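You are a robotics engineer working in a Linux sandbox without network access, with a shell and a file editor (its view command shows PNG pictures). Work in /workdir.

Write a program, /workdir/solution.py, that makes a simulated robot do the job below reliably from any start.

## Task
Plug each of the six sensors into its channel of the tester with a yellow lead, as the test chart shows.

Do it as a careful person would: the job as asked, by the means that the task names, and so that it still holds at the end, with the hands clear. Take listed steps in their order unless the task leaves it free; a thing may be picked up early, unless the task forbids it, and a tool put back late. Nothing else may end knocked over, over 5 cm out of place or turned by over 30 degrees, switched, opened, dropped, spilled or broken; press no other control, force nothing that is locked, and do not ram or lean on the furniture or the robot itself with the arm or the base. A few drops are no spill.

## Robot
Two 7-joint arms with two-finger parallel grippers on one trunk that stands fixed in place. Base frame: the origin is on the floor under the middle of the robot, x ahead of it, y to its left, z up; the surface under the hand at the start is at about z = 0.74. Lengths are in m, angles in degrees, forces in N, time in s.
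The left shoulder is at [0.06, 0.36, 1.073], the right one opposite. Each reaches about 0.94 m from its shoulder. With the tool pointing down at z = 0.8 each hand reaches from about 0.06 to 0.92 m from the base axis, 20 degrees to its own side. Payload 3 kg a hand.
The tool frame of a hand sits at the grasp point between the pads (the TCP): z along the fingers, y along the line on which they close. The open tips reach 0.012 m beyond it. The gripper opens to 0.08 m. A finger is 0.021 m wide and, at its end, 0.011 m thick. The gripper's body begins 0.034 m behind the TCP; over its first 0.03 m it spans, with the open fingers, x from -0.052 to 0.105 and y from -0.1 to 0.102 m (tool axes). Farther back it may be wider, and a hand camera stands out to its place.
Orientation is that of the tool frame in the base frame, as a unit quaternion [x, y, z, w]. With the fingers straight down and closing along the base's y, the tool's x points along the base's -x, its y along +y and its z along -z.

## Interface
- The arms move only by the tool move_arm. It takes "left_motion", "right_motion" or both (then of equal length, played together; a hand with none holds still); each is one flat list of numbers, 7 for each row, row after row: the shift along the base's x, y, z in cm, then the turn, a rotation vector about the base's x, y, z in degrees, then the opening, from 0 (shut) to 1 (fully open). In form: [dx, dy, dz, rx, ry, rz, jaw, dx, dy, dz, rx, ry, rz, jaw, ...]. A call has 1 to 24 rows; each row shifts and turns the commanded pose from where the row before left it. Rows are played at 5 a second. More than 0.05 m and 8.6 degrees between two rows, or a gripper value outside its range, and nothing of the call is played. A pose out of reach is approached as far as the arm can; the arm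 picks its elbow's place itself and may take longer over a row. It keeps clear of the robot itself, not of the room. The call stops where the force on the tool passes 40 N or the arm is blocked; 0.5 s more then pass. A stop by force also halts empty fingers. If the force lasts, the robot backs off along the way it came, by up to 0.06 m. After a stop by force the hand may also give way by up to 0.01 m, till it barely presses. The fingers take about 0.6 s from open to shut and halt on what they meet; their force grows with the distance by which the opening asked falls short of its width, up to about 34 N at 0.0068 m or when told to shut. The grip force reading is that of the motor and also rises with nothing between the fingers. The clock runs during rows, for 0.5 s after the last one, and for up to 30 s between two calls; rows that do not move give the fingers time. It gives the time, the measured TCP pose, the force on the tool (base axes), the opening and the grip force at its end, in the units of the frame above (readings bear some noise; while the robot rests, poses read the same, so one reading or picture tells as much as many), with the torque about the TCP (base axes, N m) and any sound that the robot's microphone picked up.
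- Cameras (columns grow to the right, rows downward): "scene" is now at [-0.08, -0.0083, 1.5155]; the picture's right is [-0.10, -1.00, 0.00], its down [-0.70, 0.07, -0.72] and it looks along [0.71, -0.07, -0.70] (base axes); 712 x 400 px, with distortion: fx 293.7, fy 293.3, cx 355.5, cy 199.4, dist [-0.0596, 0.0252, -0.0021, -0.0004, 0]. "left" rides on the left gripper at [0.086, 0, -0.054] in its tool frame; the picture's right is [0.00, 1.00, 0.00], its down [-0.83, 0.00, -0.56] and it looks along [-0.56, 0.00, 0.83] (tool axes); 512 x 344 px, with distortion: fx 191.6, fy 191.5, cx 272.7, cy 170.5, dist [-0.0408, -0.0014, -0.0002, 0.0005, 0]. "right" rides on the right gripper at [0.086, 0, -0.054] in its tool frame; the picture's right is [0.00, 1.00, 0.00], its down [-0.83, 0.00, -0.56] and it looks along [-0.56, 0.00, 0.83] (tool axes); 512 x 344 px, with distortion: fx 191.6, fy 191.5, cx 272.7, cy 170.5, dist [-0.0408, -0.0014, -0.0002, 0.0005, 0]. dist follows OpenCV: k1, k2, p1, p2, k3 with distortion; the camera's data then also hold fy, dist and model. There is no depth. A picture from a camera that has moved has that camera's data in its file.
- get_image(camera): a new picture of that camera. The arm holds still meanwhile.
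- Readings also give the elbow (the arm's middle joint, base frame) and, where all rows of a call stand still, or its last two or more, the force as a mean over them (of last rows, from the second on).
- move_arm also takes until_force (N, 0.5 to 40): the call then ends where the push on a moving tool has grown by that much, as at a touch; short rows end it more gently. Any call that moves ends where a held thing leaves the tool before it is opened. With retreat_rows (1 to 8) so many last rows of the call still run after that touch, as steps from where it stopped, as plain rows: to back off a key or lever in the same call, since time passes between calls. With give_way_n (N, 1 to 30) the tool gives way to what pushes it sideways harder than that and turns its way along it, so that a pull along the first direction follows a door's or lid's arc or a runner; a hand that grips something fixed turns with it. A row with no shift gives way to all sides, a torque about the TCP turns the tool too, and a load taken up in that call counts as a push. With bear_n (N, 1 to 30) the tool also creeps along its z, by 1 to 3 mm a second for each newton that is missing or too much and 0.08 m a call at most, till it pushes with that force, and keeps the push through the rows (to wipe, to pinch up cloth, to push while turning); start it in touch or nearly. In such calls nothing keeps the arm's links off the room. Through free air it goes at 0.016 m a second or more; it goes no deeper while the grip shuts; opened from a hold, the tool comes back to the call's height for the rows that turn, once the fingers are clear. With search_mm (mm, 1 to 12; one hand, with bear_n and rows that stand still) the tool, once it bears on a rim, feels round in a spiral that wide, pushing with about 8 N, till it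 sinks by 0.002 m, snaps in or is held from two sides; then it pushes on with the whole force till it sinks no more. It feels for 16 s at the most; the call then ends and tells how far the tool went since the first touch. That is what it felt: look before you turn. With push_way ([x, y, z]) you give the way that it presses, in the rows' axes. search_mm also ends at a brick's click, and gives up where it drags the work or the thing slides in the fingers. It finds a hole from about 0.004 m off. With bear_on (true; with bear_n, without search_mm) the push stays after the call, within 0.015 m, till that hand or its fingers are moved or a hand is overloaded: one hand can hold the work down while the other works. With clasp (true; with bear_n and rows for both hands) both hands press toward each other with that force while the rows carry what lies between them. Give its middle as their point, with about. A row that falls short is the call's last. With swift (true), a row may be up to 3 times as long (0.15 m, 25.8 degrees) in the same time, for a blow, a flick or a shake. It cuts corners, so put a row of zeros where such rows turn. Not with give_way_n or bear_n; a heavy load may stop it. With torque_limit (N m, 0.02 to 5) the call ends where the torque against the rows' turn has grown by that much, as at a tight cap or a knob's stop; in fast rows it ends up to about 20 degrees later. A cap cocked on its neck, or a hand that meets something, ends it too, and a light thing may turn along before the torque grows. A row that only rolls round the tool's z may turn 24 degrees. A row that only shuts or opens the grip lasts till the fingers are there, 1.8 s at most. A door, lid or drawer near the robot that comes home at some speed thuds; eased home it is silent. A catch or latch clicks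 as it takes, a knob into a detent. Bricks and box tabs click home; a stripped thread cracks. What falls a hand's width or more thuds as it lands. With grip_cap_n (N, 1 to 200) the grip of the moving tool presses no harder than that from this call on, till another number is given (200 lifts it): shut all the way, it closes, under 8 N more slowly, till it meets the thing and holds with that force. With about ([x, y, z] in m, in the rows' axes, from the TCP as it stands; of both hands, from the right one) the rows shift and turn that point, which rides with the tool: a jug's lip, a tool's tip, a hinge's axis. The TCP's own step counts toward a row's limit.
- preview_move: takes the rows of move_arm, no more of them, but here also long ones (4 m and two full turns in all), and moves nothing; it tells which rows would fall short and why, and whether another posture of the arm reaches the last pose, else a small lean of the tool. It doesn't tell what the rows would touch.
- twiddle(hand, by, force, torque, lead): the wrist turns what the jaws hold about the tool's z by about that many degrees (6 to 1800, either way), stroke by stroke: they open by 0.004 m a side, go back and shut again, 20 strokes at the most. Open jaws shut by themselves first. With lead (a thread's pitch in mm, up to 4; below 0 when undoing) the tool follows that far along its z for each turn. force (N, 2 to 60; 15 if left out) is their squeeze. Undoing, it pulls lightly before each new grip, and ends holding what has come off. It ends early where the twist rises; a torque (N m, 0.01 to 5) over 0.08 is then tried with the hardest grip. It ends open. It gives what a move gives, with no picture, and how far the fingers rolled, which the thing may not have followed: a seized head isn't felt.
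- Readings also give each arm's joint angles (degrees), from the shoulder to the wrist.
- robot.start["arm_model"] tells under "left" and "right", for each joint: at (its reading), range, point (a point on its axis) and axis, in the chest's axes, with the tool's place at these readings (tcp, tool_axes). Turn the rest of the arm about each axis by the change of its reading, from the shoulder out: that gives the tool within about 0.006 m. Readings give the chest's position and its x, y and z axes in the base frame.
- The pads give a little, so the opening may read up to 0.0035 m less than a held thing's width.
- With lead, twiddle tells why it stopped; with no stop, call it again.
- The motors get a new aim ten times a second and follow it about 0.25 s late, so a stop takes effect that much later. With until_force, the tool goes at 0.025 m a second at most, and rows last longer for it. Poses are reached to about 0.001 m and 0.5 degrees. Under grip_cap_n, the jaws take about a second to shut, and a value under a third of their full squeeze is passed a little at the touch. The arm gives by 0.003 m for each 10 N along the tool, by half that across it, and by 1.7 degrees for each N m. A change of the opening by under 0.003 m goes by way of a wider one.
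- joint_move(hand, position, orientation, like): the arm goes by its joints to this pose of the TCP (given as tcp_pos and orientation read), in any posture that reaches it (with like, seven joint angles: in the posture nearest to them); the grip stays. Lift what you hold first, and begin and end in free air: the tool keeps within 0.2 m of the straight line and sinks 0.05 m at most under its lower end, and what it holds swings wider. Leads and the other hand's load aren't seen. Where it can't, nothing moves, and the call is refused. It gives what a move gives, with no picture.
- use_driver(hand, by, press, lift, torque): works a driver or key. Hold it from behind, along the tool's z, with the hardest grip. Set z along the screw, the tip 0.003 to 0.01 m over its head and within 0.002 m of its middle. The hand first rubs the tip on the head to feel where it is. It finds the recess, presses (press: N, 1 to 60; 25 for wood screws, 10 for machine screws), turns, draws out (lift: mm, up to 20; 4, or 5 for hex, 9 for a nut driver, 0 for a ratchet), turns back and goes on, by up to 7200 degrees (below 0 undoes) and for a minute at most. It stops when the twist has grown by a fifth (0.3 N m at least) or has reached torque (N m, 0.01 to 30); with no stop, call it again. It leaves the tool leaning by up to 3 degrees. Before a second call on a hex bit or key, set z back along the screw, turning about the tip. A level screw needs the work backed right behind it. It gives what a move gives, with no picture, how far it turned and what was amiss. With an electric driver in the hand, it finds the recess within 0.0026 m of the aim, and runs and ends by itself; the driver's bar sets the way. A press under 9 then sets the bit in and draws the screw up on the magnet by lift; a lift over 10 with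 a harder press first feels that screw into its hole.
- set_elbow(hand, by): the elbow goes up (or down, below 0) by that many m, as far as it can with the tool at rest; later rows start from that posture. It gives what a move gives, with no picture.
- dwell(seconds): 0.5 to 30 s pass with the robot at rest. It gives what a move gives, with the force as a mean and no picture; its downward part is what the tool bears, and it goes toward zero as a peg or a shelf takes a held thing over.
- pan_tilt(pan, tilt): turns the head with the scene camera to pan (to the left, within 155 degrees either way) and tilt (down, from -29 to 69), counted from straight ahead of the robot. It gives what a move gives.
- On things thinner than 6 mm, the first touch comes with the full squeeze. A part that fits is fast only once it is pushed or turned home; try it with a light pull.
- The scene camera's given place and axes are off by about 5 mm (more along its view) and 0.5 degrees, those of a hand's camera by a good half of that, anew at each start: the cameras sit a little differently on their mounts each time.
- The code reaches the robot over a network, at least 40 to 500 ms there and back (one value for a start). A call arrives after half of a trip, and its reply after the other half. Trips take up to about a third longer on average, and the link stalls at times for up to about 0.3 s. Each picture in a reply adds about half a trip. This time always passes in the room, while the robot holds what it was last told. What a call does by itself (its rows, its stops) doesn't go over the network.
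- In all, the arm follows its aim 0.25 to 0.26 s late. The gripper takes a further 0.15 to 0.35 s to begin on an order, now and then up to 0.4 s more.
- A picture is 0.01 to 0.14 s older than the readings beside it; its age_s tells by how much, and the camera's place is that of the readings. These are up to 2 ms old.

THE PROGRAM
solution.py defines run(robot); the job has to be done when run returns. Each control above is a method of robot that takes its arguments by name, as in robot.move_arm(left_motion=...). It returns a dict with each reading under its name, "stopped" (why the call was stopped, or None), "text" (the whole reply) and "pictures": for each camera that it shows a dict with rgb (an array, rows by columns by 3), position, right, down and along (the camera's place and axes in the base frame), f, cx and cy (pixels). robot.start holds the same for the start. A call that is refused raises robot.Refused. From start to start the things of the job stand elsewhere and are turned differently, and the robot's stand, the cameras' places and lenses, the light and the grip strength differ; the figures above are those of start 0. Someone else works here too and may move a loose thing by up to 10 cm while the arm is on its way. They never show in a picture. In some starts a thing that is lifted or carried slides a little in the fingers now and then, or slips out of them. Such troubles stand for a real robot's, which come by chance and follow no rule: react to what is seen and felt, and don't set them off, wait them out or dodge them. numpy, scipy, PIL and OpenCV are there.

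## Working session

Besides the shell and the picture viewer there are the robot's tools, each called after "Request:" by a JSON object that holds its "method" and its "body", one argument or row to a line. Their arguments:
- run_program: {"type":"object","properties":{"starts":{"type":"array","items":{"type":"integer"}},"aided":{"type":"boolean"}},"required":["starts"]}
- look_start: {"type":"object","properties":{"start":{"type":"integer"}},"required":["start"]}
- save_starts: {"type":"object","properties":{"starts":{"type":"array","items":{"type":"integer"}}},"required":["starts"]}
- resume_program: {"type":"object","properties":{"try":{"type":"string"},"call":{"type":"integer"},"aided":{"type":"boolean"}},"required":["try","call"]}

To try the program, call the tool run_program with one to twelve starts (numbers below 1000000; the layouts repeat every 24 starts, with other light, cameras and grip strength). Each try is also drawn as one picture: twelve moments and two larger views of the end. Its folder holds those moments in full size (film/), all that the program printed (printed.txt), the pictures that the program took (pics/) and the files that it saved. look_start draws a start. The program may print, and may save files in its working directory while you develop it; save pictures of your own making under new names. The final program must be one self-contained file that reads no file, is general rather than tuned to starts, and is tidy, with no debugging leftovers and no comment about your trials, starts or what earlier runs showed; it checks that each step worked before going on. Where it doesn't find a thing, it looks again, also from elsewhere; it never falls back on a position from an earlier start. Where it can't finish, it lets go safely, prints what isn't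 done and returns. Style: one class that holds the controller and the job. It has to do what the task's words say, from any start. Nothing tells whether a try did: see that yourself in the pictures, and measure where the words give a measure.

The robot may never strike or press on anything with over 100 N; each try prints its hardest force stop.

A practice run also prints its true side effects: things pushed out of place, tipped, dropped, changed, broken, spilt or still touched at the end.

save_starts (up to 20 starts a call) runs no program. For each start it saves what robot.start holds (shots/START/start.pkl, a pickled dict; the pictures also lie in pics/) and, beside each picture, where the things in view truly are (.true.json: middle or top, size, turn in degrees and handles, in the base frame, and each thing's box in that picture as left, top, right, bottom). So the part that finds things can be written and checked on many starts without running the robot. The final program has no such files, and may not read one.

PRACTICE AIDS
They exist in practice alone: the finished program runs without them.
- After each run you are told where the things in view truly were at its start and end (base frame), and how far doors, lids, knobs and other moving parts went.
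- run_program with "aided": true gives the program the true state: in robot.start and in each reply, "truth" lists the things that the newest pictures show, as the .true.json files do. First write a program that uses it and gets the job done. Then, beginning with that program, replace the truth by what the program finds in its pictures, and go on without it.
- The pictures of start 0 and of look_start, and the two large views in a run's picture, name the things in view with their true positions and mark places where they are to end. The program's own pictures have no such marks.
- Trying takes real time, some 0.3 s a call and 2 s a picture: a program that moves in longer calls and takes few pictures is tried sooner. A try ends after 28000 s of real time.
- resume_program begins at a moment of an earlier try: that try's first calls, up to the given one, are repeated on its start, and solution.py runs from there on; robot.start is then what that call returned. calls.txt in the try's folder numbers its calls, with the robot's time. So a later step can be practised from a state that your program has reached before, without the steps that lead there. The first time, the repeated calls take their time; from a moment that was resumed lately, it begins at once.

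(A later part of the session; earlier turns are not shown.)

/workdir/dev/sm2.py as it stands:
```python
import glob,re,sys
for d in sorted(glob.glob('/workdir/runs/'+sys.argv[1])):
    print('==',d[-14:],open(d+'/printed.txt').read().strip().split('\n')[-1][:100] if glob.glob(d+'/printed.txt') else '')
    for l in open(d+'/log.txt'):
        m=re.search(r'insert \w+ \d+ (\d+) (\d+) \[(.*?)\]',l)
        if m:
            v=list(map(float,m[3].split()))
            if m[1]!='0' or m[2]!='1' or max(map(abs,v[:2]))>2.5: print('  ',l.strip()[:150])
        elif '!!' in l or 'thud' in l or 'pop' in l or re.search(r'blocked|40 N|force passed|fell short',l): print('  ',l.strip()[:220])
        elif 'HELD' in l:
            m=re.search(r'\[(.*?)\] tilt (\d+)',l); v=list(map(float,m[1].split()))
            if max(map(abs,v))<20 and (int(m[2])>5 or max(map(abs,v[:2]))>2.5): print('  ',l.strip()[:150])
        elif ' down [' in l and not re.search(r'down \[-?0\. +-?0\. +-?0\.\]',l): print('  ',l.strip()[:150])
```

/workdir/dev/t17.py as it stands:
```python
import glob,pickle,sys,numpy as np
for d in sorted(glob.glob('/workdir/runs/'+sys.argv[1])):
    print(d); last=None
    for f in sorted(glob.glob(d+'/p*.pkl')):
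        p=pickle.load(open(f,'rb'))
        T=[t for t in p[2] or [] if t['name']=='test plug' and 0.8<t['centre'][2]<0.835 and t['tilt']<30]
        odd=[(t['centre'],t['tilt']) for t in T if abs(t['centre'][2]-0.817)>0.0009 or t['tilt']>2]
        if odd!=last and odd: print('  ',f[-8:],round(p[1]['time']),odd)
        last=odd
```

Request:
{"method": "run_program", "body": {
  "starts": [2027,2030,2047,2034,2035,2036,2037,2038,2019,2025,2026,2028],
  "aided": true
}}

```text
start 2027: the program ran to its end; ended at 813 s after 351 calls; force stops 0; side effects: none; picture: runs/022_start2027/film.png
truly, at the start (base frame, m): test lead middle [0.59, 0.322, 0.743]; test plug middle [0.591, 0.202, 0.747], turned 108.0 degrees; test plug middle [0.638, 0.212, 0.747], turned 88.0 degrees; test lead middle [0.713, 0.336, 0.744]; test plug middle [0.704, 0.216, 0.747], turned 34.0 degrees; test plug middle [0.751, 0.222, 0.747], turned 56.0 degrees; test lead middle [0.786, 0.303, 0.743]; test plug middle [0.804, 0.186, 0.747], turned 104.0 degrees; test plug middle [0.85, 0.2, 0.747], turned -178.0 degrees; test lead middle [0.635, -0.37, 0.743]; test plug middle [0.593, -0.258, 0.747], turned -75.0 degrees; test plug middle [0.64, -0.251, 0.747], turned -95.0 degrees; test lead middle [0.686, -0.313, 0.743]; test plug middle [0.688, -0.19, 0.747], turned -173.0 degrees; test plug middle [0.73, -0.213, 0.747], turned -114.0 degrees; test lead middle [0.796, -0.378, 0.743]
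truly, at the end (base frame, m): test lead middle [0.72, 0.038, 0.813]; test plug middle [0.651, 0.09, 0.817], turned -90.0 degrees; test plug middle [0.781, -0.005, 0.818], turned -90.0 degrees; test lead middle [0.719, -0.025, 0.817]; test plug middle [0.65, -0.054, 0.817], turned -90.0 degrees; test plug middle [0.78, 0.042, 0.817], turned -91.0 degrees; test lead middle [0.718, 0.042, 0.814]; test plug middle [0.65, 0.042, 0.817], turned -90.0 degrees; test plug middle [0.78, 0.089, 0.817], turned -90.0 degrees; test lead middle [0.72, -0.037, 0.814]; test plug middle [0.65, -0.006, 0.817], turned 90.0 degrees; test plug middle [0.78, -0.102, 0.817], turned 91.0 degrees; test lead middle [0.716, -0.091, 0.813]; test plug middle [0.65, -0.15, 0.817], turned 90.0 degrees; test plug middle [0.78, -0.054, 0.817], turned 91.0 degrees; test lead middle [0.718, -0.101, 0.816]
All six sensors are connected.

start 2030: the program ran to its end; ended at 731 s after 376 calls; force stops 0; side effects: none; picture: runs/022_start2030/film.png
truly, at the start (base frame, m): test lead middle [0.571, 0.329, 0.743]; test plug middle [0.572, 0.209, 0.747], turned 108.0 degrees; test plug middle [0.619, 0.219, 0.747], turned 88.0 degrees; test lead middle [0.699, 0.331, 0.743]; test plug middle [0.674, 0.214, 0.747], turned 96.0 degrees; test plug middle [0.722, 0.214, 0.747], turned 76.0 degrees; test lead middle [0.859, 0.313, 0.743]; test plug middle [0.878, 0.195, 0.747], turned 117.0 degrees; test plug middle [0.923, 0.212, 0.747], turned 96.0 degrees; test lead middle [0.603, -0.408, 0.743]; test plug middle [0.585, -0.29, 0.747], turned -85.0 degrees; test plug middle [0.633, -0.292, 0.747], turned 87.0 degrees; test lead middle [0.686, -0.328, 0.743]; test plug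 middle [0.62, -0.224, 0.747], turned 135.0 degrees; test plug middle [0.668, -0.22, 0.747], turned -88.0 degrees; test lead middle [0.81, -0.396, 0.743]
truly, at the end (base frame, m): test lead middle [0.718, 0.038, 0.813]; test plug middle [0.65, 0.09, 0.817], turned -90.0 degrees; test plug middle [0.78, -0.006, 0.817], turned -91.0 degrees; test lead middle [0.719, -0.026, 0.817]; test plug middle [0.65, -0.054, 0.817], turned -90.0 degrees; test plug middle [0.78, 0.042, 0.817], turned -90.0 degrees; test lead middle [0.728, 0.002, 0.886]; test plug middle [0.78, 0.09, 0.817], turned -92.0 degrees; test plug middle [0.65, 0.042, 0.817], turned -89.0 degrees; test lead middle [0.717, -0.039, 0.815]; test plug middle [0.649, -0.006, 0.818], turned 89.0 degrees; test plug middle [0.78, -0.102, 0.817], turned 90.0 degrees; test lead middle [0.71, -0.095, 0.819]; test plug middle [0.651, -0.15, 0.818], turned 91.0 degrees; test plug middle [0.78, -0.054, 0.817], turned 90.0 degrees; test lead middle [0.715, -0.099, 0.819]
All six sensors are connected.

start 2047: the program ran to its end; ended at 766 s after 376 calls; force stops 0; side effects: none; picture: runs/022_start2047/film.png
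truly, at the start (base frame, m): test lead middle [0.624, 0.328, 0.743]; test plug middle [0.614, 0.209, 0.747], turned 89.0 degrees; test plug middle [0.662, 0.215, 0.747], turned 96.0 degrees; test lead middle [0.639, 0.243, 0.744]; test plug middle [0.684, 0.132, 0.747], turned 81.0 degrees; test plug middle [0.724, 0.158, 0.747], turned 23.0 degrees; test lead middle [0.79, 0.32, 0.743]; test plug middle [0.767, 0.202, 0.747], turned 97.0 degrees; test plug middle [0.815, 0.203, 0.747], turned 76.0 degrees; test lead middle [0.648, -0.411, 0.743]; test plug middle [0.616, -0.296, 0.747], turned -80.0 degrees; test plug middle [0.664, -0.293, 0.747], turned -99.0 degrees; test lead middle [0.732, -0.341, 0.743]; test plug middle [0.699, -0.226, 0.747], turned -80.0 degrees; test plug middle [0.747, -0.223, 0.747], turned -99.0 degrees; test lead middle [0.871, -0.334, 0.743]
truly, at the end (base frame, m): test lead middle [0.728, 0.002, 0.888]; test plug middle [0.78, 0.09, 0.817], turned -91.0 degrees; test plug middle [0.65, 0.043, 0.817], turned -90.0 degrees; test lead middle [0.701, 0.023, 0.825]; test plug middle [0.65, 0.09, 0.817], turned -91.0 degrees; test plug middle [0.779, -0.006, 0.817], turned -91.0 degrees; test lead middle [0.717, -0.024, 0.819]; test plug middle [0.651, -0.054, 0.818], turned -90.0 degrees; test plug middle [0.78, 0.042, 0.817], turned -90.0 degrees; test lead middle [0.718, -0.098, 0.812]; test plug middle [0.65, -0.15, 0.817], turned 90.0 degrees; test plug middle [0.78, -0.054, 0.817], turned 91.0 degrees; test lead middle [0.719, -0.037, 0.815]; test plug middle [0.651, -0.006, 0.817], turned 90.0 degrees; test plug middle [0.78, -0.102, 0.817], turned 90.0 degrees; test lead middle [0.702, -0.101, 0.841]
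597 !! setback the plug isn't where it was
619 !! setback something is in the way of the fingers
634 !! setback the plug isn't where it was
All six sensors are connected.

start 2034: the program ran to its end; ended at 746 s after 350 calls; force stops 0; side effects: none; picture: runs/022_start2034/film.png
truly, at the start (base frame, m): test lead middle [0.608, 0.319, 0.743]; test plug middle [0.612, 0.199, 0.747], turned 110.0 degrees; test plug middle [0.658, 0.21, 0.747], turned 89.0 degrees; test lead middle [0.721, 0.271, 0.743]; test plug middle [0.711, 0.151, 0.747], turned 103.0 degrees; test plug middle [0.759, 0.157, 0.747], turned 83.0 degrees; test lead middle [0.783, 0.343, 0.743]; test plug middle [0.774, 0.224, 0.747], turned 103.0 degrees; test plug middle [0.821, 0.23, 0.747], turned 83.0 degrees; test lead middle [0.619, -0.375, 0.743]; test plug middle [0.58, -0.262, 0.747], turned -58.0 degrees; test plug middle [0.626, -0.256, 0.747], turned -150.0 degrees; test lead middle [0.669, -0.355, 0.745]; test plug middle [0.67, -0.234, 0.747], turned -157.0 degrees; test plug middle [0.717, -0.246, 0.747], turned 178.0 degrees; test lead middle [0.806, -0.37, 0.743]
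truly, at the end (base frame, m): test lead middle [0.716, 0.037, 0.815]; test plug middle [0.65, 0.09, 0.817], turned -90.0 degrees; test plug middle [0.78, -0.006, 0.817], turned -91.0 degrees; test lead middle [0.718, -0.025, 0.815]; test plug middle [0.65, -0.054, 0.817], turned -90.0 degrees; test plug middle [0.779, 0.042, 0.817], turned -89.0 degrees; test lead middle [0.718, 0.043, 0.814]; test plug middle [0.65, 0.042, 0.817], turned -90.0 degrees; test plug middle [0.78, 0.09, 0.817], turned -91.0 degrees; test lead middle [0.719, -0.098, 0.812]; test plug middle [0.65, -0.15, 0.817], turned 90.0 degrees; test plug middle [0.78, -0.054, 0.817], turned 91.0 degrees; test lead middle [0.72, -0.036, 0.815]; test plug middle [0.65, -0.006, 0.817], turned 90.0 degrees; test plug middle [0.78, -0.102, 0.817], turned 91.0 degrees; test lead middle [0.719, -0.103, 0.814]
All six sensors are connected.

start 2035: the program ran to its end; ended at 712 s after 349 calls; force stops 0; side effects: none; picture: runs/022_start2035/film.png
truly, at the start (base frame, m): test lead middle [0.623, 0.333, 0.743]; test plug middle [0.587, 0.219, 0.747], turned 90.0 degrees; test plug middle [0.635, 0.214, 0.747], turned 70.0 degrees; test lead middle [0.736, 0.327, 0.743]; test plug middle [0.7, 0.213, 0.747], turned 90.0 degrees; test plug middle [0.747, 0.208, 0.747], turned 70.0 degrees; test lead middle [0.817, 0.323, 0.743]; test plug middle [0.815, 0.204, 0.747], turned 107.0 degrees; test plug middle [0.862, 0.213, 0.747], turned 86.0 degrees; test lead middle [0.612, -0.356, 0.743]; test plug middle [0.609, -0.237, 0.747], turned -94.0 degrees; test plug middle [0.656, -0.245, 0.747], turned -113.0 degrees; test lead middle [0.713, -0.349, 0.743]; test plug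 middle [0.711, -0.23, 0.747], turned -94.0 degrees; test plug middle [0.758, -0.239, 0.747], turned -113.0 degrees; test lead middle [0.873, -0.384, 0.743]
truly, at the end (base frame, m): test lead middle [0.719, 0.038, 0.813]; test plug middle [0.65, 0.09, 0.817], turned -90.0 degrees; test plug middle [0.78, -0.006, 0.818], turned -90.0 degrees; test lead middle [0.72, -0.026, 0.816]; test plug middle [0.65, -0.054, 0.817], turned -90.0 degrees; test plug middle [0.78, 0.042, 0.817], turned -92.0 degrees; test lead middle [0.718, 0.042, 0.814]; test plug middle [0.65, 0.042, 0.817], turned -90.0 degrees; test plug middle [0.78, 0.089, 0.817], turned -91.0 degrees; test lead middle [0.718, -0.099, 0.812]; test plug middle [0.65, -0.15, 0.817], turned 90.0 degrees; test plug middle [0.78, -0.054, 0.817], turned 90.0 degrees; test lead middle [0.719, -0.037, 0.815]; test plug middle [0.65, -0.006, 0.817], turned 90.0 degrees; test plug middle [0.78, -0.102, 0.817], turned 90.0 degrees; test lead middle [0.718, -0.103, 0.814]
All six sensors are connected.

start 2036: the program ran to its end; ended at 723 s after 348 calls; force stops 0; side effects: none; picture: runs/022_start2036/film.png
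truly, at the start (base frame, m): test lead middle [0.654, 0.316, 0.743]; test plug middle [0.593, 0.214, 0.747], turned 77.0 degrees; test plug middle [0.638, 0.198, 0.747], turned 56.0 degrees; test lead middle [0.735, 0.273, 0.743]; test plug middle [0.721, 0.154, 0.747], turned 101.0 degrees; test plug middle [0.768, 0.158, 0.747], turned 81.0 degrees; test lead middle [0.849, 0.329, 0.743]; test plug middle [0.839, 0.21, 0.747], turned 103.0 degrees; test plug middle [0.886, 0.215, 0.747], turned 83.0 degrees; test lead middle [0.582, -0.351, 0.743]; test plug middle [0.567, -0.233, 0.747], turned -89.0 degrees; test plug middle [0.615, -0.237, 0.747], turned -108.0 degrees; test lead middle [0.754, -0.395, 0.743]; test plug middle [0.71, -0.278, 0.747], turned 121.0 degrees; test plug middle [0.757, -0.282, 0.747], turned -81.0 degrees; test lead middle [0.822, -0.359, 0.743]
truly, at the end (base frame, m): test lead middle [0.716, 0.037, 0.815]; test plug middle [0.65, 0.09, 0.817], turned -90.0 degrees; test plug middle [0.78, -0.006, 0.817], turned -91.0 degrees; test lead middle [0.719, -0.024, 0.817]; test plug middle [0.651, -0.054, 0.817], turned -89.0 degrees; test plug middle [0.78, 0.042, 0.817], turned -91.0 degrees; test lead middle [0.719, 0.042, 0.815]; test plug middle [0.65, 0.042, 0.817], turned -90.0 degrees; test plug middle [0.78, 0.09, 0.817], turned -90.0 degrees; test lead middle [0.719, -0.099, 0.813]; test plug middle [0.65, -0.15, 0.817], turned 90.0 degrees; test plug middle [0.78, -0.054, 0.817], turned 92.0 degrees; test lead middle [0.719, -0.038, 0.814]; test plug middle [0.65, -0.006, 0.817], turned 89.0 degrees; test plug middle [0.78, -0.102, 0.817], turned 92.0 degrees; test lead middle [0.718, -0.101, 0.813]
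All six sensors are connected.

start 2037: the program ran to its end; ended at 757 s after 355 calls; force stops 1, the hardest at 40 N; side effects: none; picture: runs/022_start2037/film.png
truly, at the start (base frame, m): test lead middle [0.642, 0.283, 0.743]; test plug middle [0.587, 0.177, 0.747], turned 81.0 degrees; test plug middle [0.633, 0.164, 0.747], turned 60.0 degrees; test lead middle [0.772, 0.313, 0.743]; test plug middle [0.717, 0.206, 0.747], turned 80.0 degrees; test plug middle [0.763, 0.193, 0.747], turned 63.0 degrees; test lead middle [0.857, 0.288, 0.743]; test plug middle [0.87, 0.169, 0.747], turned 113.0 degrees; test plug middle [0.915, 0.183, 0.747], turned 95.0 degrees; test lead middle [0.539, -0.312, 0.741]; test plug middle [0.584, -0.201, 0.747], turned -72.0 degrees; test plug middle [0.624, -0.228, 0.747], turned -40.0 degrees; test lead middle [0.746, -0.352, 0.744]; test plug middle [0.681, -0.25, 0.747], turned -9.0 degrees; test plug middle [0.728, -0.234, 0.747], turned 88.0 degrees; test lead middle [0.747, -0.372, 0.745]
truly, at the end (base frame, m): test lead middle [0.715, 0.036, 0.815]; test plug middle [0.65, 0.09, 0.817], turned -90.0 degrees; test plug middle [0.78, -0.006, 0.817], turned -92.0 degrees; test lead middle [0.717, -0.024, 0.817]; test plug middle [0.65, -0.054, 0.817], turned -90.0 degrees; test plug middle [0.78, 0.042, 0.817], turned -91.0 degrees; test lead middle [0.728, 0.004, 0.888]; test plug middle [0.78, 0.091, 0.817], turned -90.0 degrees; test plug middle [0.65, 0.042, 0.817], turned -90.0 degrees; test lead middle [0.719, -0.098, 0.812]; test plug middle [0.65, -0.15, 0.817], turned 91.0 degrees; test plug middle [0.78, -0.054, 0.817], turned 90.0 degrees; test lead middle [0.719,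 -0.038, 0.815]; test plug middle [0.65, -0.006, 0.817], turned 90.0 degrees; test plug middle [0.78, -0.102, 0.817], turned 90.0 degrees; test lead middle [0.721, -0.107, 0.814]
All six sensors are connected.

start 2038: the program ran to its end; ended at 782 s after 351 calls; force stops 0; side effects: none; picture: runs/022_start2038/film.png
truly, at the start (base frame, m): test lead middle [0.544, 0.321, 0.742]; test plug middle [0.58, 0.207, 0.747], turned 118.0 degrees; test plug middle [0.622, 0.23, 0.747], turned 31.0 degrees; test lead middle [0.654, 0.28, 0.743]; test plug middle [0.679, 0.163, 0.747], turned 121.0 degrees; test plug middle [0.723, 0.182, 0.747], turned 98.0 degrees; test lead middle [0.76, 0.322, 0.743]; test plug middle [0.791, 0.206, 0.747], turned 123.0 degrees; test plug middle [0.834, 0.228, 0.747], turned 102.0 degrees; test lead middle [0.611, -0.352, 0.744]; test plug middle [0.598, -0.23, 0.747], turned 16.0 degrees; test plug middle [0.646, -0.241, 0.747], turned -131.0 degrees; test lead middle [0.672, -0.386, 0.744]; test plug middle [0.706, -0.281, 0.747], turned -121.0 degrees; test plug middle [0.753, -0.288, 0.747], turned 84.0 degrees; test lead middle [0.85, -0.369, 0.743]
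truly, at the end (base frame, m): test lead middle [0.718, 0.036, 0.813]; test plug middle [0.65, 0.09, 0.817], turned -90.0 degrees; test plug middle [0.78, -0.007, 0.818], turned -92.0 degrees; test lead middle [0.72, -0.025, 0.817]; test plug middle [0.65, -0.054, 0.817], turned -91.0 degrees; test plug middle [0.78, 0.042, 0.817], turned -91.0 degrees; test lead middle [0.719, 0.042, 0.814]; test plug middle [0.65, 0.042, 0.817], turned -90.0 degrees; test plug middle [0.78, 0.09, 0.817], turned -91.0 degrees; test lead middle [0.715, -0.092, 0.812]; test plug middle [0.65, -0.15, 0.817], turned 90.0 degrees; test plug middle [0.78, -0.053, 0.817], turned 91.0 degrees; test lead middle [0.736, -0.06, 0.865]; test plug middle [0.65, -0.102, 0.817], turned 179.0 degrees; test plug middle [0.78, -0.149, 0.818], turned -90.0 degrees; test lead middle [0.719, -0.039, 0.813]
All six sensors are connected.

start 2019: the program ran to its end; ended at 692 s after 344 calls; force stops 0; side effects: none; picture: runs/022_start2019/film.png
truly, at the start (base frame, m): test lead middle [0.662, 0.319, 0.744]; test plug middle [0.616, 0.203, 0.747], turned -35.0 degrees; test plug middle [0.663, 0.206, 0.747], turned 68.0 degrees; test lead middle [0.716, 0.323, 0.744]; test plug middle [0.7, 0.205, 0.747], turned -177.0 degrees; test plug middle [0.746, 0.208, 0.747], turned 174.0 degrees; test lead middle [0.854, 0.339, 0.743]; test plug middle [0.826, 0.223, 0.747], turned 94.0 degrees; test plug middle [0.874, 0.221, 0.747], turned 74.0 degrees; test lead middle [0.78, -0.443, 0.744]; test plug middle [0.725, -0.329, 0.747], turned 70.0 degrees; test plug middle [0.779, -0.331, 0.747], turned -72.0 degrees; test lead middle [0.675, -0.368, 0.743]; test plug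 middle [0.673, -0.249, 0.747], turned -93.0 degrees; test plug middle [0.72, -0.258, 0.747], turned -115.0 degrees; test lead middle [0.818, -0.36, 0.743]
truly, at the end (base frame, m): test lead middle [0.718, 0.036, 0.813]; test plug middle [0.65, 0.09, 0.817], turned -91.0 degrees; test plug middle [0.78, -0.007, 0.818], turned -91.0 degrees; test lead middle [0.721, -0.025, 0.817]; test plug middle [0.651, -0.054, 0.817], turned -91.0 degrees; test plug middle [0.78, 0.042, 0.817], turned -90.0 degrees; test lead middle [0.717, 0.043, 0.814]; test plug middle [0.65, 0.042, 0.817], turned -91.0 degrees; test plug middle [0.78, 0.09, 0.817], turned -90.0 degrees; test lead middle [0.719, -0.102, 0.814]; test plug middle [0.65, -0.102, 0.817], turned 90.0 degrees; test plug middle [0.78, -0.15, 0.817], turned 91.0 degrees; test lead middle [0.719, -0.097, 0.812]; test plug middle [0.65, -0.15, 0.817], turned 91.0 degrees; test plug middle [0.78, -0.053, 0.817], turned 91.0 degrees; test lead middle [0.719, -0.038, 0.814]
All six sensors are connected.

start 2025: the program ran to its end; ended at 763 s after 345 calls; force stops 0; side effects: none; picture: runs/022_start2025/film.png
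truly, at the start (base frame, m): test lead middle [0.654, 0.288, 0.743]; test plug middle [0.58, 0.194, 0.747], turned 70.0 degrees; test plug middle [0.623, 0.172, 0.747], turned 49.0 degrees; test lead middle [0.74, 0.296, 0.743]; test plug middle [0.722, 0.178, 0.747], turned 99.0 degrees; test plug middle [0.77, 0.18, 0.747], turned 79.0 degrees; test lead middle [0.908, 0.324, 0.743]; test plug middle [0.867, 0.212, 0.747], turned 88.0 degrees; test plug middle [0.915, 0.205, 0.747], turned 68.0 degrees; test lead middle [0.674, -0.35, 0.744]; test plug middle [0.599, -0.259, 0.747], turned -158.0 degrees; test plug middle [0.64, -0.235, 0.747], turned -163.0 degrees; test lead middle [0.719, -0.356, 0.744]; test plug middle [0.703, -0.235, 0.747], turned -83.0 degrees; test plug middle [0.749, -0.244, 0.747], turned 159.0 degrees; test lead middle [0.835, -0.393, 0.743]
truly, at the end (base frame, m): test lead middle [0.719, 0.036, 0.813]; test plug middle [0.65, 0.09, 0.817], turned -90.0 degrees; test plug middle [0.78, -0.007, 0.818], turned -91.0 degrees; test lead middle [0.72, -0.026, 0.817]; test plug middle [0.65, -0.054, 0.817], turned -90.0 degrees; test plug middle [0.779, 0.042, 0.819], turned -91.0 degrees; test lead middle [0.729, 0.0, 0.888]; test plug middle [0.78, 0.089, 0.818], turned -91.0 degrees; test plug middle [0.651, 0.042, 0.817], turned -89.0 degrees; test lead middle [0.713, -0.09, 0.812]; test plug middle [0.65, -0.15, 0.817], turned 90.0 degrees; test plug middle [0.78, -0.053, 0.817], turned 91.0 degrees; test lead middle [0.719, -0.106, 0.816]; test plug middle [0.78, -0.149, 0.818], turned -89.0 degrees; test plug middle [0.65, -0.102, 0.817], turned -91.0 degrees; test lead middle [0.719, -0.038, 0.814]
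All six sensors are connected.

start 2026: the program ran to its end; ended at 778 s after 367 calls; force stops 0; side effects: none; picture: runs/022_start2026/film.png
truly, at the start (base frame, m): test lead middle [0.603, 0.297, 0.743]; test plug middle [0.588, 0.178, 0.747], turned 100.0 degrees; test plug middle [0.636, 0.181, 0.747], turned 80.0 degrees; test lead middle [0.683, 0.329, 0.743]; test plug middle [0.708, 0.212, 0.747], turned 120.0 degrees; test plug middle [0.752, 0.232, 0.747], turned 100.0 degrees; test lead middle [0.785, 0.295, 0.743]; test plug middle [0.824, 0.182, 0.747], turned 127.0 degrees; test plug middle [0.865, 0.206, 0.747], turned 106.0 degrees; test lead middle [0.607, -0.334, 0.743]; test plug middle [0.587, -0.216, 0.747], turned -86.0 degrees; test plug middle [0.635, -0.218, 0.747], turned -105.0 degrees; test lead middle [0.709, -0.384, 0.744]; test plug middle [0.693, -0.263, 0.747], turned -59.0 degrees; test plug middle [0.739, -0.272, 0.747], turned -90.0 degrees; test lead middle [0.758, -0.361, 0.743]
truly, at the end (base frame, m): test lead middle [0.717, 0.038, 0.815]; test plug middle [0.65, 0.09, 0.817], turned -90.0 degrees; test plug middle [0.78, -0.006, 0.817], turned -91.0 degrees; test lead middle [0.718, -0.024, 0.816]; test plug middle [0.65, -0.054, 0.817], turned -90.0 degrees; test plug middle [0.78, 0.042, 0.817], turned -92.0 degrees; test lead middle [0.721, 0.042, 0.814]; test plug middle [0.652, 0.042, 0.818], turned -90.0 degrees; test plug middle [0.78, 0.09, 0.817], turned -91.0 degrees; test lead middle [0.719, -0.095, 0.812]; test plug middle [0.651, -0.15, 0.818], turned 91.0 degrees; test plug middle [0.78, -0.053, 0.818], turned 92.0 degrees; test lead middle [0.718, -0.1, 0.814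]; test plug middle [0.65, -0.102, 0.817], turned 90.0 degrees; test plug middle [0.78, -0.149, 0.817], turned 91.0 degrees; test lead middle [0.719, -0.036, 0.815]
All six sensors are connected.

start 2028: the program ran to its end; ended at 744 s after 350 calls; force stops 0; side effects: none; picture: runs/022_start2028/film.png
truly, at the start (base frame, m): test lead middle [0.664, 0.307, 0.744]; test plug middle [0.578, 0.224, 0.747], turned -14.0 degrees; test plug middle [0.617, 0.197, 0.747], turned 14.0 degrees; test lead middle [0.731, 0.327, 0.745]; test plug middle [0.696, 0.212, 0.747], turned -27.0 degrees; test plug middle [0.742, 0.208, 0.747], turned -161.0 degrees; test lead middle [0.791, 0.282, 0.744]; test plug middle [0.804, 0.163, 0.747], turned 154.0 degrees; test plug middle [0.85, 0.177, 0.747], turned -175.0 degrees; test lead middle [0.641, -0.366, 0.744]; test plug middle [0.573, -0.267, 0.747], turned 12.0 degrees; test plug middle [0.617, -0.249, 0.747], turned -31.0 degrees; test lead middle [0.715, -0.367, 0.744]; test plug middle [0.71, -0.248, 0.747], turned -28.0 degrees; test plug middle [0.757, -0.255, 0.747], turned 175.0 degrees; test lead middle [0.811, -0.363, 0.743]
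truly, at the end (base frame, m): test lead middle [0.717, 0.036, 0.813]; test plug middle [0.65, 0.089, 0.817], turned -90.0 degrees; test plug middle [0.78, -0.007, 0.818], turned -91.0 degrees; test lead middle [0.717, -0.023, 0.814]; test plug middle [0.65, -0.054, 0.817], turned -90.0 degrees; test plug middle [0.78, 0.041, 0.818], turned -91.0 degrees; test lead middle [0.717, 0.046, 0.816]; test plug middle [0.78, 0.089, 0.817], turned 90.0 degrees; test plug middle [0.65, 0.042, 0.817], turned 90.0 degrees; test lead middle [0.718, -0.096, 0.812]; test plug middle [0.65, -0.15, 0.817], turned 90.0 degrees; test plug middle [0.78, -0.053, 0.818], turned 90.0 degrees; test lead middle [0.721, -0.034, 0.815]; test plug middle [0.65, -0.006, 0.817], turned 90.0 degrees; test plug middle [0.78, -0.101, 0.818], turned 90.0 degrees; test lead middle [0.717, -0.101, 0.814]
All six sensors are connected.
```

```bash
cd /workdir/dev; python3 sm2.py '022_*'; python3 t17.py '022_*' | grep -v "^/" | grep "0.82\b\|0.819" | cut -c1-200; cp /workdir/solution.py /workdir/dev/sol_022.py; cp -r p p_022
```

```text
== /022_start2019 All six sensors are connected.
   61.9 down [ 0.  0. -0.] [-0.0006  0.0006  0.0009  0.3344  0.1297  0.2896] [-0.1, 0.3, -0.1]
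   215.9 HELD left true-mine [-0.2  1.2 -2. ] tilt 6 yaw -90.0
   225.2 insert left 2 0 1 [ 0.2 -3.2 -7.7]
   276.5 down [ 0.  0. -0.] [ 0.0008  0.0008 -0.0002 -0.0194  0.2436 -0.2548] [0.1, -0.5, -0.2]
   381.9 down [ 0. -0. -0.] [-0.0002 -0.0003 -0.0007  0.3429 -0.0932 -0.0996] [-0.3, -0.3, 0.4]
== /022_start2025 All six sensors are connected.
   232.7 HELD left true-mine [ 0.8  1.5 -2.2] tilt 6 yaw -91.0
   243.9 insert left 2 0 1 [-0.8 -3.5 -7.5]
   298.7 down [ 0.  0. -0.] [ 0.0002 -0.0019  0.0003 -0.0531  0.1646  0.1699] [0.1, 0.3, 0.5]
   416.0 down [ 0. -0. -0.] [ 0.0001 -0.0004 -0.      0.0022 -0.0118  0.3287] [-0.3, -0.1, 0.5]
   534.7 down [ 0.  0. -0.] [-0.0006  0.0004 -0.0011  0.405   0.3802 -0.0415] [0.2, 0.4, 1.1]
   585.9 HELD right true-mine [-0.   0.1 -2.7] tilt 9 yaw -90.0
   701.2 HELD left true-mine [ 0.3  1.5 -3.1] tilt 6 yaw -91.0
   712.6 insert left 0 0 1 [-0.7 -3.8 -6. ]
== /022_start2026 All six sensors are connected.
   65.7 down [ 0.  0. -0.] [ 0.0002  0.0003 -0.0006 -0.0263  0.2055  0.1188] [0.0, -0.1, 0.0]
   133.6 HELD right true-mine [-0.2 -0.3 -3.6] tilt 8 yaw 90.0
   201.8 down [ 0. -0. -0.] [-0.001   0.0005  0.0006  0.0258 -0.2898  0.2034] [-0.1, 0.1, 0.3]
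   316.3 down [ 0.  0. -0.] [ 0.0002  0.001   0.0005 -0.0715  0.1527  0.0571] [0.4, 0.1, 0.5]
   433.7 down [ 0. -0. -0.] [-0.0011 -0.0002 -0.0011  0.5043  0.2419 -0.1347] [0.4, -0.5, 2.9]
   546.1 down [ 0.  0. -0.] [ 0.0004  0.0002 -0.0006 -0.003   0.0978  0.2392] [0.1, 0.0, 1.0]
   595.7 HELD right true-mine [-0.5 -2.6 -4. ] tilt 4 yaw 91.0
   605.4 insert right 5 0 1 [-0.4  3.8 -6.9]
   661.7 down [ 0. -0. -0.] [ 0.0009  0.0002  0.0001  0.1685 -0.2308 -0.0761] [-0.3, 0.7, 0.3]
== /022_start2027 All six sensors are connected.
   72.3 down [ 0.  0. -0.] [ 0.0003  0.0004  0.0001 -0.231   0.1137  0.2687] [-0.7, 0.0, -0.4]
   109.1 HELD left true-mine [-0.7  0.2  0.8] tilt 13 yaw 98.0
   151.7 HELD left true-mine [-0.1  0.1  1.1] tilt 13 yaw 90.0
   196.1 down [ 0. -0. -0.] [ 0.0003 -0.0002 -0.0003 -0.2853  0.1879 -0.0716] [0.5, 0.6, -0.3]
   453.0 down [ 0. -0. -0.] [-0.0004  0.0001  0.0005  0.029   0.1872 -0.2028] [-0.5, 0.5, 0.1]
   571.9 down [ 0.  0. -0.] [-0.0005 -0.0002  0.0001  0.1266 -0.2884 -0.0134] [0.2, 0.3, -0.4]
   695.7 down [ 0. -0. -0.] [ 0.      0.0004  0.0005 -0.2657  0.0701 -0.4042] [-0.8, 0.3, -0.1]
   750.9 HELD left true-mine [ 0.3  0.3 -0.8] tilt 6 yaw -90.0
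== /022_start2028 All six sensors are connected.
   114.6 HELD right true-mine [ 0.3 -0.4 -3. ] tilt 8 yaw 89.0
   227.8 HELD left true-mine [-0.6  1.6 -2.2] tilt 7 yaw -90.0
   292.9 down [ 0.  0. -0.] [ 0.0005  0.0005 -0.0007 -0.0338  0.0795  0.1219] [0.1, -0.5, -0.4]
   342.8 HELD right true-mine [ 0.1 -1.1 -1.6] tilt 6 yaw 90.0
   405.6 down [ 0. -0. -0.] [-0.0001  0.0006  0.002  -0.1316  0.4288 -0.2062] [-0.6, 0.5, 4.3]
   454.7 HELD left true-mine [0.  1.  0.3] tilt 6 yaw -90.0
   519.5 down [ 0.  0. -0.] [ 0.0003  0.0005  0.      0.149   0.083  -0.1826] [0.2, 0.4, 0.2]
   638.0 down [ 0. -0.  0.] [-0.0007 -0.0004  0.0002 -0.3383 -0.0097 -0.2811] [0.6, -0.9, 1.6]
== /022_start2030 All six sensors are connected.
   97.0 HELD left true-mine [-0.5 -0.4  0.7] tilt 17 yaw 92.0
   134.6 HELD left true-mine [-0.6 -0.1  1.3] tilt 17 yaw 91.0
   173.4 down [ 0. -0.  0.] [ 0.0003 -0.0001 -0.0007  0.3547  0.2526 -0.0065] [0.1, -0.7, -0.1]
   285.9 down [ 0.  0. -0.] [-0.0001 -0.0014 -0.001  -0.1958  0.031   0.0607] [-1.2, 1.2, 1.5]
   336.9 HELD left true-mine [-3.6  2.   3. ] tilt 1 yaw 53.0
   375.4 HELD left true-mine [-4.3 -0.4  2.4] tilt 1 yaw 89.0
   416.4 down [ 0. -0. -0.] [-0.0007 -0.0006  0.0002 -0.2665 -0.432   0.3195] [-0.4, 0.9, -0.3]
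   627.3 down [ 0. -0. -0.] [ 0.0007 -0.0014 -0.0001 -0.2464  0.1653  0.405 ] [0.0, 0.4, -0.1]
== /022_start2034 All six sensors are connected.
   180.5 down [ 0. -0. -0.] [-0.0005  0.0003  0.0004  0.3229  0.1761  0.011 ] [0.1, -0.3, -1.0]
   302.2 down [ 0.  0. -0.] [ 0.0008 -0.0002 -0.0003  0.2648 -0.1141  0.2362] [0.1, 0.9, -0.5]
   410.9 down [ 0. -0. -0.] [ 0.0009  0.0001 -0.0005 -0.3509 -0.4285 -0.097 ] [-0.4, 0.5, -0.4]
   528.2 down [ 0.  0. -0.] [ 0.0001 -0.0004  0.0006 -0.0489  0.0242 -0.0567] [0.3, -0.2, -0.2]
   639.4 down [ 0. -0. -0.] [-0.0001 -0.0002  0.0003 -0.0194 -0.0591  0.105 ] [-0.2, 0.0, 0.4]
== /022_start2035 All six sensors are connected.
   64.3 down [ 0.  0. -0.] [ 0.0002  0.0005 -0.0011  0.0079 -0.2147 -0.0326] [-0.5, -1.0, 1.1]
   283.7 down [ 0.  0. -0.] [ 0.0003 -0.0007 -0.0006 -0.2532  0.2401 -0.1993] [-0.4, 0.4, 0.3]
   605.2 down [ 0. -0. -0.] [-0.0001  0.0009 -0.0006 -0.1531 -0.2211  0.2543] [-1.1, -0.6, -0.3]
== /022_start2036 All six sensors are connected.
   64.9 down [ 0.  0. -0.] [ 0.0002 -0.0015  0.0008 -0.2736  0.0834 -0.4331] [-0.5, -0.6, 0.1]
   394.2 down [ 0. -0. -0.] [-0.001   0.0001 -0.0001 -0.2406 -0.011   0.25  ] [0.3, 0.6, -0.3]
   500.7 down [ 0.  0. -0.] [-0.0001 -0.0006  0.0003 -0.0257  0.1169 -0.0725] [0.3, 0.2, 1.0]
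   564.5 insert right 5 0 1 [-4.6  2.   0.1]
   615.5 down [ 0. -0. -0.] [ 0.      0.0004  0.0006 -0.0619  0.1341  0.1606] [-0.8, -1.4, -0.4]
== /022_start2037 All six sensors are connected.
   66.7   >> stopped in row 5 (right hand): the force on the tool passed its limit at 40 N (the readings are from after the stop); the commanded pose is now the measured one
   66.7 down [ 0.  0. -0.] [-0.0017 -0.0002 -0.001  -0.11    0.3446  0.267 ] [-1.3, -0.4, 1.2]
   214.5 HELD right true-mine [ 2.6  0.7 -4.4] tilt 1 yaw -71.0
   644.3 down [ 0. -0. -0.] [ 0.0002 -0.0004 -0.0011 -0.4078  0.1903 -0.2205] [-0.2, -0.7, 0.0]
== /022_start2038 All six sensors are connected.
   69.2 down [ 0.  0. -0.] [ 0.0001  0.0013 -0.0009  0.0887  0.0514  0.2296] [0.0, 0.1, -0.6]
   185.7 down [ 0. -0. -0.] [-0.0008 -0.0004  0.0001  0.0438 -0.2637  0.2367] [0.1, 1.1, 1.5]
   237.9 HELD left true-mine [-0.3  0.9 -1.3] tilt 10 yaw -90.0
   251.6 insert left 2 0 1 [ 0.6 -4.5 -9. ]
   425.8 down [ 0. -0. -0.] [ 0.0001 -0.0007 -0.0006 -0.1446  0.1973  0.0268] [-0.1, -0.4, 1.1]
   543.1 down [ 0.  0. -0.] [ 0.0013 -0.0012 -0.0006  0.3229  0.0751 -0.0448] [-0.6, -2.0, 1.6]
   603.6 HELD right true-mine [-0.4 -1.7  0.1] tilt 6 yaw -89.0
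   626.3 HELD left true-mine [ 2.8 -0.3  0.8] tilt 0 yaw 179.0
   643.7 insert left 10 0 1 [ -3.3  -0.  -10.9]
   669.1 down [ 0. -0. -0.] [0.0001 0.0001 0.0003 0.2337 0.0031 0.0456] [0.2, 0.5, 0.0]
== /022_start2047 All six sensors are connected.
   62.7 down [ 0.  0. -0.] [ 0.0007 -0.0004 -0.0001 -0.0568 -0.0788  0.2124] [1.0, -0.5, -0.4]
   170.4 down [ 0. -0. -0.] [-0.0006 -0.0008 -0.     -0.2509 -0.2959  0.0663] [0.2, -0.9, -0.3]
   386.8 down [ 0. -0. -0.] [-0.0002 -0.0006  0.0006  0.1744  0.3329 -0.0252] [0.2, 0.1, -0.2]
   452.7 HELD right true-mine [-0.5 -0.3 -1.9] tilt 8 yaw -90.0
   597.4 !! setback the plug isn't where it was
   618.8 down [ 0. -0. -0.] [ 0.0002 -0.      0.0124  0.2305 -0.1959  0.3965] [-0.4, 0.8, 0.5]
   618.8 !! setback something is in the way of the fingers
   633.5 !! setback the plug isn't where it was
   658.1 down [ 0.0083 -0.0442 -0.    ] [-0.0003 -0.0007  0.0001  0.0156  0.195  -0.101 ] [0.4, -0.6, 0.0]
   p049.pkl 496 [([0.78, -0.007, 0.818], 3), ([0.779, 0.042, 0.819], 2)]
   p059.pkl 608 [([0.78, -0.007, 0.818], 3), ([0.779, 0.042, 0.819], 2), ([0.78, -0.149, 0.818], 3)]
   p069.pkl 728 [([0.78, -0.007, 0.818], 3), ([0.779, 0.042, 0.819], 2), ([0.78, 0.089, 0.818], 4), ([0.78, -0.149, 0.818], 3)]
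```

View /workdir/runs/022_start2025/film.png

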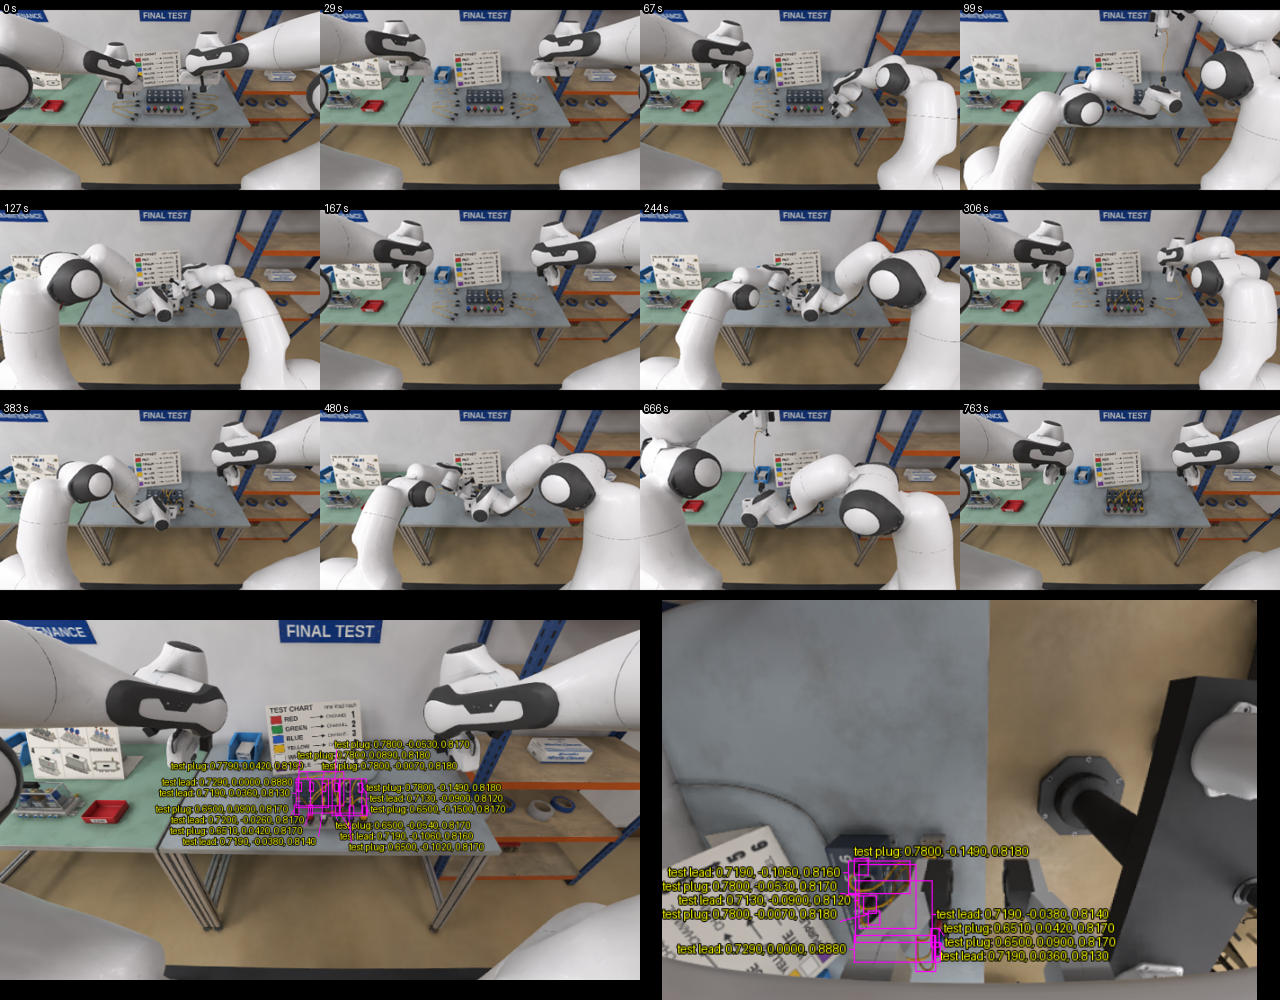

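```bash
cd /workdir/runs; grep -n -B8 -A4 "40 N" 022_start2037/log.txt | cut -c1-330; echo; awk '$1>548 && $1<570' 022_start2036/log.txt | cut -c1-400; echo;  awk '$1>580 && $1<662' 022_start2047/log.txt | cut -c1-420
```

```text
30-  54.6   pic 10 right []
31-  54.6 plans [(12.6, array([ 0.6225, -0.2318]), 0.88, array([126., -31.,   0.]), True), (14.6, array([ 0.7282, -0.2371]), 0.97, array([ 71., -31.,   0.]), True), (16.5, array([ 0.8238, -0.2745]), 1.0, array([119., -31.,   0.]), True), (18.4, array([ 0.5829, -0.206 ]), 0.8, array([127., -31.,   0.]), True), (19.8, array([ 0.68
32-  54.6 preview every row is in reach
33-  60.5    moved {'r': [0.595, -0.252, 0.885, 125.63, -30.693, 0.128]} [[1.0, -1.0, -2.0]] [[-12, 15, 24, 136, 62, 16, -102]]
34-  62.4    moved {'r': [0.619, -0.239, 0.797, 125.504, -31.292, 0.063]} [[1.0, -1.0, 0.0]] [[-14, 33, 29, 126, 71, 7, -116]]
35-  62.4   pic 11 right []
36-  62.4 relook [(array([-0.0002,  0.0057,  0.    ]), 0.8713393)]
37-  64.9    moved {'r': [0.617, -0.233, 0.77, 125.894, -30.858, -0.262]} [[-1.0, 1.0, 1.0]] [[-15, 38, 31, 123, 74, 4, -121]]
38:  66.7   >> stopped in row 5 (right hand): the force on the tool passed its limit at 40 N (the readings are from after the stop); the commanded pose is now the measured one
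39-  66.7 down [ 0.  0. -0.] [-0.0017 -0.0002 -0.001  -0.11    0.3446  0.267 ] [-1.3, -0.4, 1.2]
40-  69.0 shut right 0.0126 34.6
41-  70.6    moved {'r': [0.617, -0.234, 0.786, 125.41, -30.641, 0.294]} [[1.0, 0.0, -0.0]] [[-14, 35, 30, 125, 72, 5, -118]]
42-  73.3    moved {'r': [0.617, -0.284, 0.958, 125.742, -0.206, -0.152]} [[-1.0, 1.0, 1.0]] [[18, 11, -11, 123, 3, 46, -49]]

 549.5    moved {'r': [0.781, -0.161, 0.878, 270.291, 59.329, -0.021], 'l': [0.62, -0.109, 0.912, 0.192, 66.014, -0.125]} [[-0.0, 0.0, 2.0], [-0.0, 1.0, -1.0]] [[17, 54, -19, 77, 81, 76, 54], [36, 36, 11, 103, -110, 48, -46]]
 549.5   pic 58 right []
 549.5 HELD right true-mine [ -0.9  47.8 -52.2] tilt 0 yaw 92.0
 551.2    moved {'r': [0.781, -0.161, 0.847, 270.261, 58.857, -0.132]} [[-0.0, -0.0, -1.0]] [[16, 57, -18, 76, 81, 75, 53]]
 552.2    moved {'r': [0.78, -0.16, 0.842, 269.457, 59.218, -0.029]} [[-1.0, 0.0, 2.0]] [[16, 58, -18, 74, 81, 76, 53]]
 553.3    moved {'r': [0.781, -0.16, 0.841, 269.579, 59.079, 0.414]} [[-0.0, 1.0, 1.0]] [[16, 58, -18, 74, 81, 76, 53]]
 554.3    moved {'r': [0.781, -0.16, 0.841, 270.343, 59.147, 0.381]} [[-0.0, 1.0, 1.0]] [[16, 58, -18, 75, 81, 75, 53]]
 564.5   >> the right tool went since the first touch: [-0.0043, 0.0014, -0.0046] | heard: snap | stopped in row 3 (right hand): it sank and bears again, or is held from two sides; the commanded pose is now the measured one
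 564.5 insert right 5 0 1 [-4.6  2.   0.1]
 568.0    moved {'r': [0.772, -0.219, 0.847, 274.61, 56.591, -4.798]} [[-1.0, 0.0, -0.0]] [[14, 51, -18, 85, 82, 70, 45]]

 580.9    moved {'l': [0.585, -0.103, 0.831, 0.35, 67.157, -0.095]} [[-1.0, -0.0, 1.0]] [[36, 42, 15, 106, -118, 56, -37]]
 583.0    moved {'l': [0.527, -0.104, 0.962, 0.413, 66.999, 0.001]} [[1.0, -0.0, -1.0]] [[36, 22, 19, 119, -106, 55, -45]]
 587.8    moved {'l': [0.55, 0.351, 1.099, 90.221, 14.139, -0.191]} [[0.0, 1.0, -1.0]] [[9, -10, -3, 126, -16, 66, -77]]
 587.8 == advance 0 7 [] [] right {'left': None, 'right': None}
 590.5    moved {'l': [0.719, 0.188, 1.0, 90.0, 14.129, -0.0]} [[-0.0, -2.0, -0.0]] [[16, 30, 2, 87, -16, 69, -65]]
 590.5   pic 60 left []
 590.5 plans [(22.4, array([0.6811, 0.2533]), 0.82, array([ 85., -31.,   0.]), True), (23.8, array([0.6607, 0.234 ]), 0.94, array([ 99., -31.,   0.]), True)] 3
 590.5 preview every row is in reach
 595.6    moved {'l': [0.669, 0.278, 0.888, 84.69, -31.202, 0.032]} [[1.0, 1.0, 1.0]] [[-16, 29, 18, 111, 30, 49, -116]]
 597.4    moved {'l': [0.682, 0.262, 0.796, 84.69, -31.202, 0.032]} [[1.0, 1.0, -0.0]] [[-14, 41, 18, 106, 30, 41, -118]]
 597.4   pic 61 left []
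 597.4 relook []
 597.4 !! setback the plug isn't where it was
 597.4 == advance 0 7 [] [] right {'left': None, 'right': None}
 602.6    moved {'l': [0.66, 0.262, 0.95, 84.867, -31.122, 0.001]} [[-2.0, -0.0, -0.0]] [[-17, 21, 20, 112, 30, 54, -112]]
 605.1    moved {'l': [0.55, 0.35, 1.1, 89.779, 14.139, 0.191]} [[0.0, 0.0, 0.0]] [[-13, -11, 18, 126, -12, 66, -81]]
 607.7    moved {'l': [0.72, 0.189, 1.001, 89.849, 13.727, 0.1]} [[0.0, -1.0, 1.0]] [[1, 31, 22, 86, -25, 71, -60]]
 607.7   pic 62 left []
 607.7 plans [(24.0, array([0.6613, 0.2342]), 0.86, array([100., -31.,   0.]), True), (25.9, array([0.6804, 0.2539]), 0.77, array([ 83., -31.,   0.]), True)] 3
 607.7 preview every row is in reach
 612.5    moved {'l': [0.642, 0.256, 0.886, 100.256, -30.714, 0.04]} [[-0.0, -1.0, -1.0]] [[-36, 28, 42, 124, 23, 30, -98]]
 614.4    moved {'l': [0.66, 0.243, 0.798, 99.569, -30.793, -0.226]} [[0.0, 1.0, 1.0]] [[-29, 42, 37, 118, 18, 22, -98]]
 614.4   pic 63 left []
 614.4 relook [(array([-0.0037, -0.0022,  0.    ]), 0.99969465)]
 617.5    moved {'l': [0.657, 0.24, 0.77, 100.171, -31.196, 0.397]} [[-0.0, -0.0, 2.0]] [[-28, 46, 36, 117, 18, 20, -99]]
 618.8   >> stopped in row 3 (left hand): the force on the tool changed by as much as was asked; the commanded pose now lies on the row's line, as far along as the tool got
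 618.8 down [ 0. -0. -0.] [ 0.0002 -0.      0.0124  0.2305 -0.1959  0.3965] [-0.4, 0.8, 0.5]
 618.8 !! setback something is in the way of the fingers
 618.8 == advance 0 7 [] [] right {'left': None, 'right': None}
 621.3    moved {'l': [0.637, 0.24, 0.949, 100.242, -31.172, 0.416]} [[-0.0, -0.0, -1.0]] [[-40, 20, 48, 124, 26, 37, -95]]
 623.9    moved {'l': [0.55, 0.349, 1.099, 89.659, 13.808, -0.122]} [[0.0, -1.0, -1.0]] [[-39, -14, 42, 127, -5, 64, -86]]
 626.3    moved {'l': [0.718, 0.19, 1.002, 89.849, 14.049, 0.1]} [[-1.0, -0.0, 2.0]] [[-15, 37, 44, 85, -39, 76, -54]]
 626.3   pic 64 left []
 626.3 plans [(26.3, array([0.6802, 0.2534]), 0.7, array([ 83., -31.,   0.]), True), (27.2, array([0.6603, 0.2342]), 0.86, array([ 99., -31.,   0.]), True)] 3
 626.3 preview every row is in reach
 631.7    moved {'l': [0.67, 0.278, 0.887, 83.451, -31.141, -0.057]} [[2.0, 1.0, -0.0]] [[-54, 50, 61, 111, -16, 46, -87]]
 633.5    moved {'l': [0.68, 0.26, 0.797, 82.715, -30.92, 0.173]} [[-1.0, -1.0, 0.0]] [[-45, 59, 52, 106, -20, 40, -88]]
 633.5   pic 65 left []
 633.5 relook []
 633.5 !! setback the plug isn't where it was
 633.5 == advance 0 7 [] [] right {'left': None, 'right': None}
 638.4    moved {'l': [0.66, 0.261, 0.95, 82.819, -30.817, 0.123]} [[-0.0, 1.0, -0.0]] [[-58, 45, 68, 112, -13, 51, -85]]
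 641.0    moved {'l': [0.551, 0.352, 1.099, 90.161, 13.969, -0.02]} [[1.0, 2.0, -1.0]] [[-109, 21, 121, 124, -33, 73, -64]]
 643.7    moved {'l': [0.718, 0.188, 1.0, 90.141, 14.129, -0.181]} [[-1.0, -2.0, 0.0]] [[-123, -41, 128, 87, 18, 69, -84]]
 643.7   pic 66 left []
 643.7 plans [(27.3, array([0.6617, 0.2342]), 0.89, array([101., -31.,   0.]), True), (28.8, array([0.6827, 0.2533]), 0.8, array([ 88., -31.,   0.]), True)] 3
 643.7 preview every row is in reach
 648.6    moved {'l': [0.642, 0.257, 0.886, 100.244, -30.991, -0.192]} [[0.0, -0.0, -1.0]] [[-134, -30, 135, 119, 69, 55, -124]]
 650.4    moved {'l': [0.66, 0.243, 0.798, 100.598, -30.998, -0.262]} [[-1.0, 1.0, 1.0]] [[-134, -46, 136, 112, 84, 57, -130]]
 650.4   pic 67 left []
 650.4 relook [(array([-0.0043, -0.0022,  0.    ]), 0.9929835)]
 653.1    moved {'l': [0.666, 0.195, 0.768, 100.761, -30.862, 0.361]} [[1.0, -1.0, -0.0]] [[-132, -51, 139, 108, 87, 55, -127]]
 654.5    moved {'l': [0.665, 0.197, 0.757, 100.632, -31.315, -0.054]} [[-0.0, 1.0, 0.0]] [[-131, -53, 137, 107, 91, 57, -129]]
 658.1    moved {'l': [0.657, 0.24, 0.757, 100.63, -30.805, -0.101]} [[-0.0, -1.0, 0.0]] [[-132, -53, 135, 110, 90, 59, -133]]
 658.1 down [ 0.0083 -0.0442 -0.    ] [-0.0003 -0.0007  0.0001  0.0156  0.195  -0.101 ] [0.4, -0.6, 0.0]
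 660.3 shut left 0.0121 38.1
 661.7    moved {'l': [0.657, 0.239, 0.787, 100.634, -30.649, -0.116]} [[0.0, -2.0, 0.0]] [[-131, -49, 133, 112, 87, 59, -131]]
```

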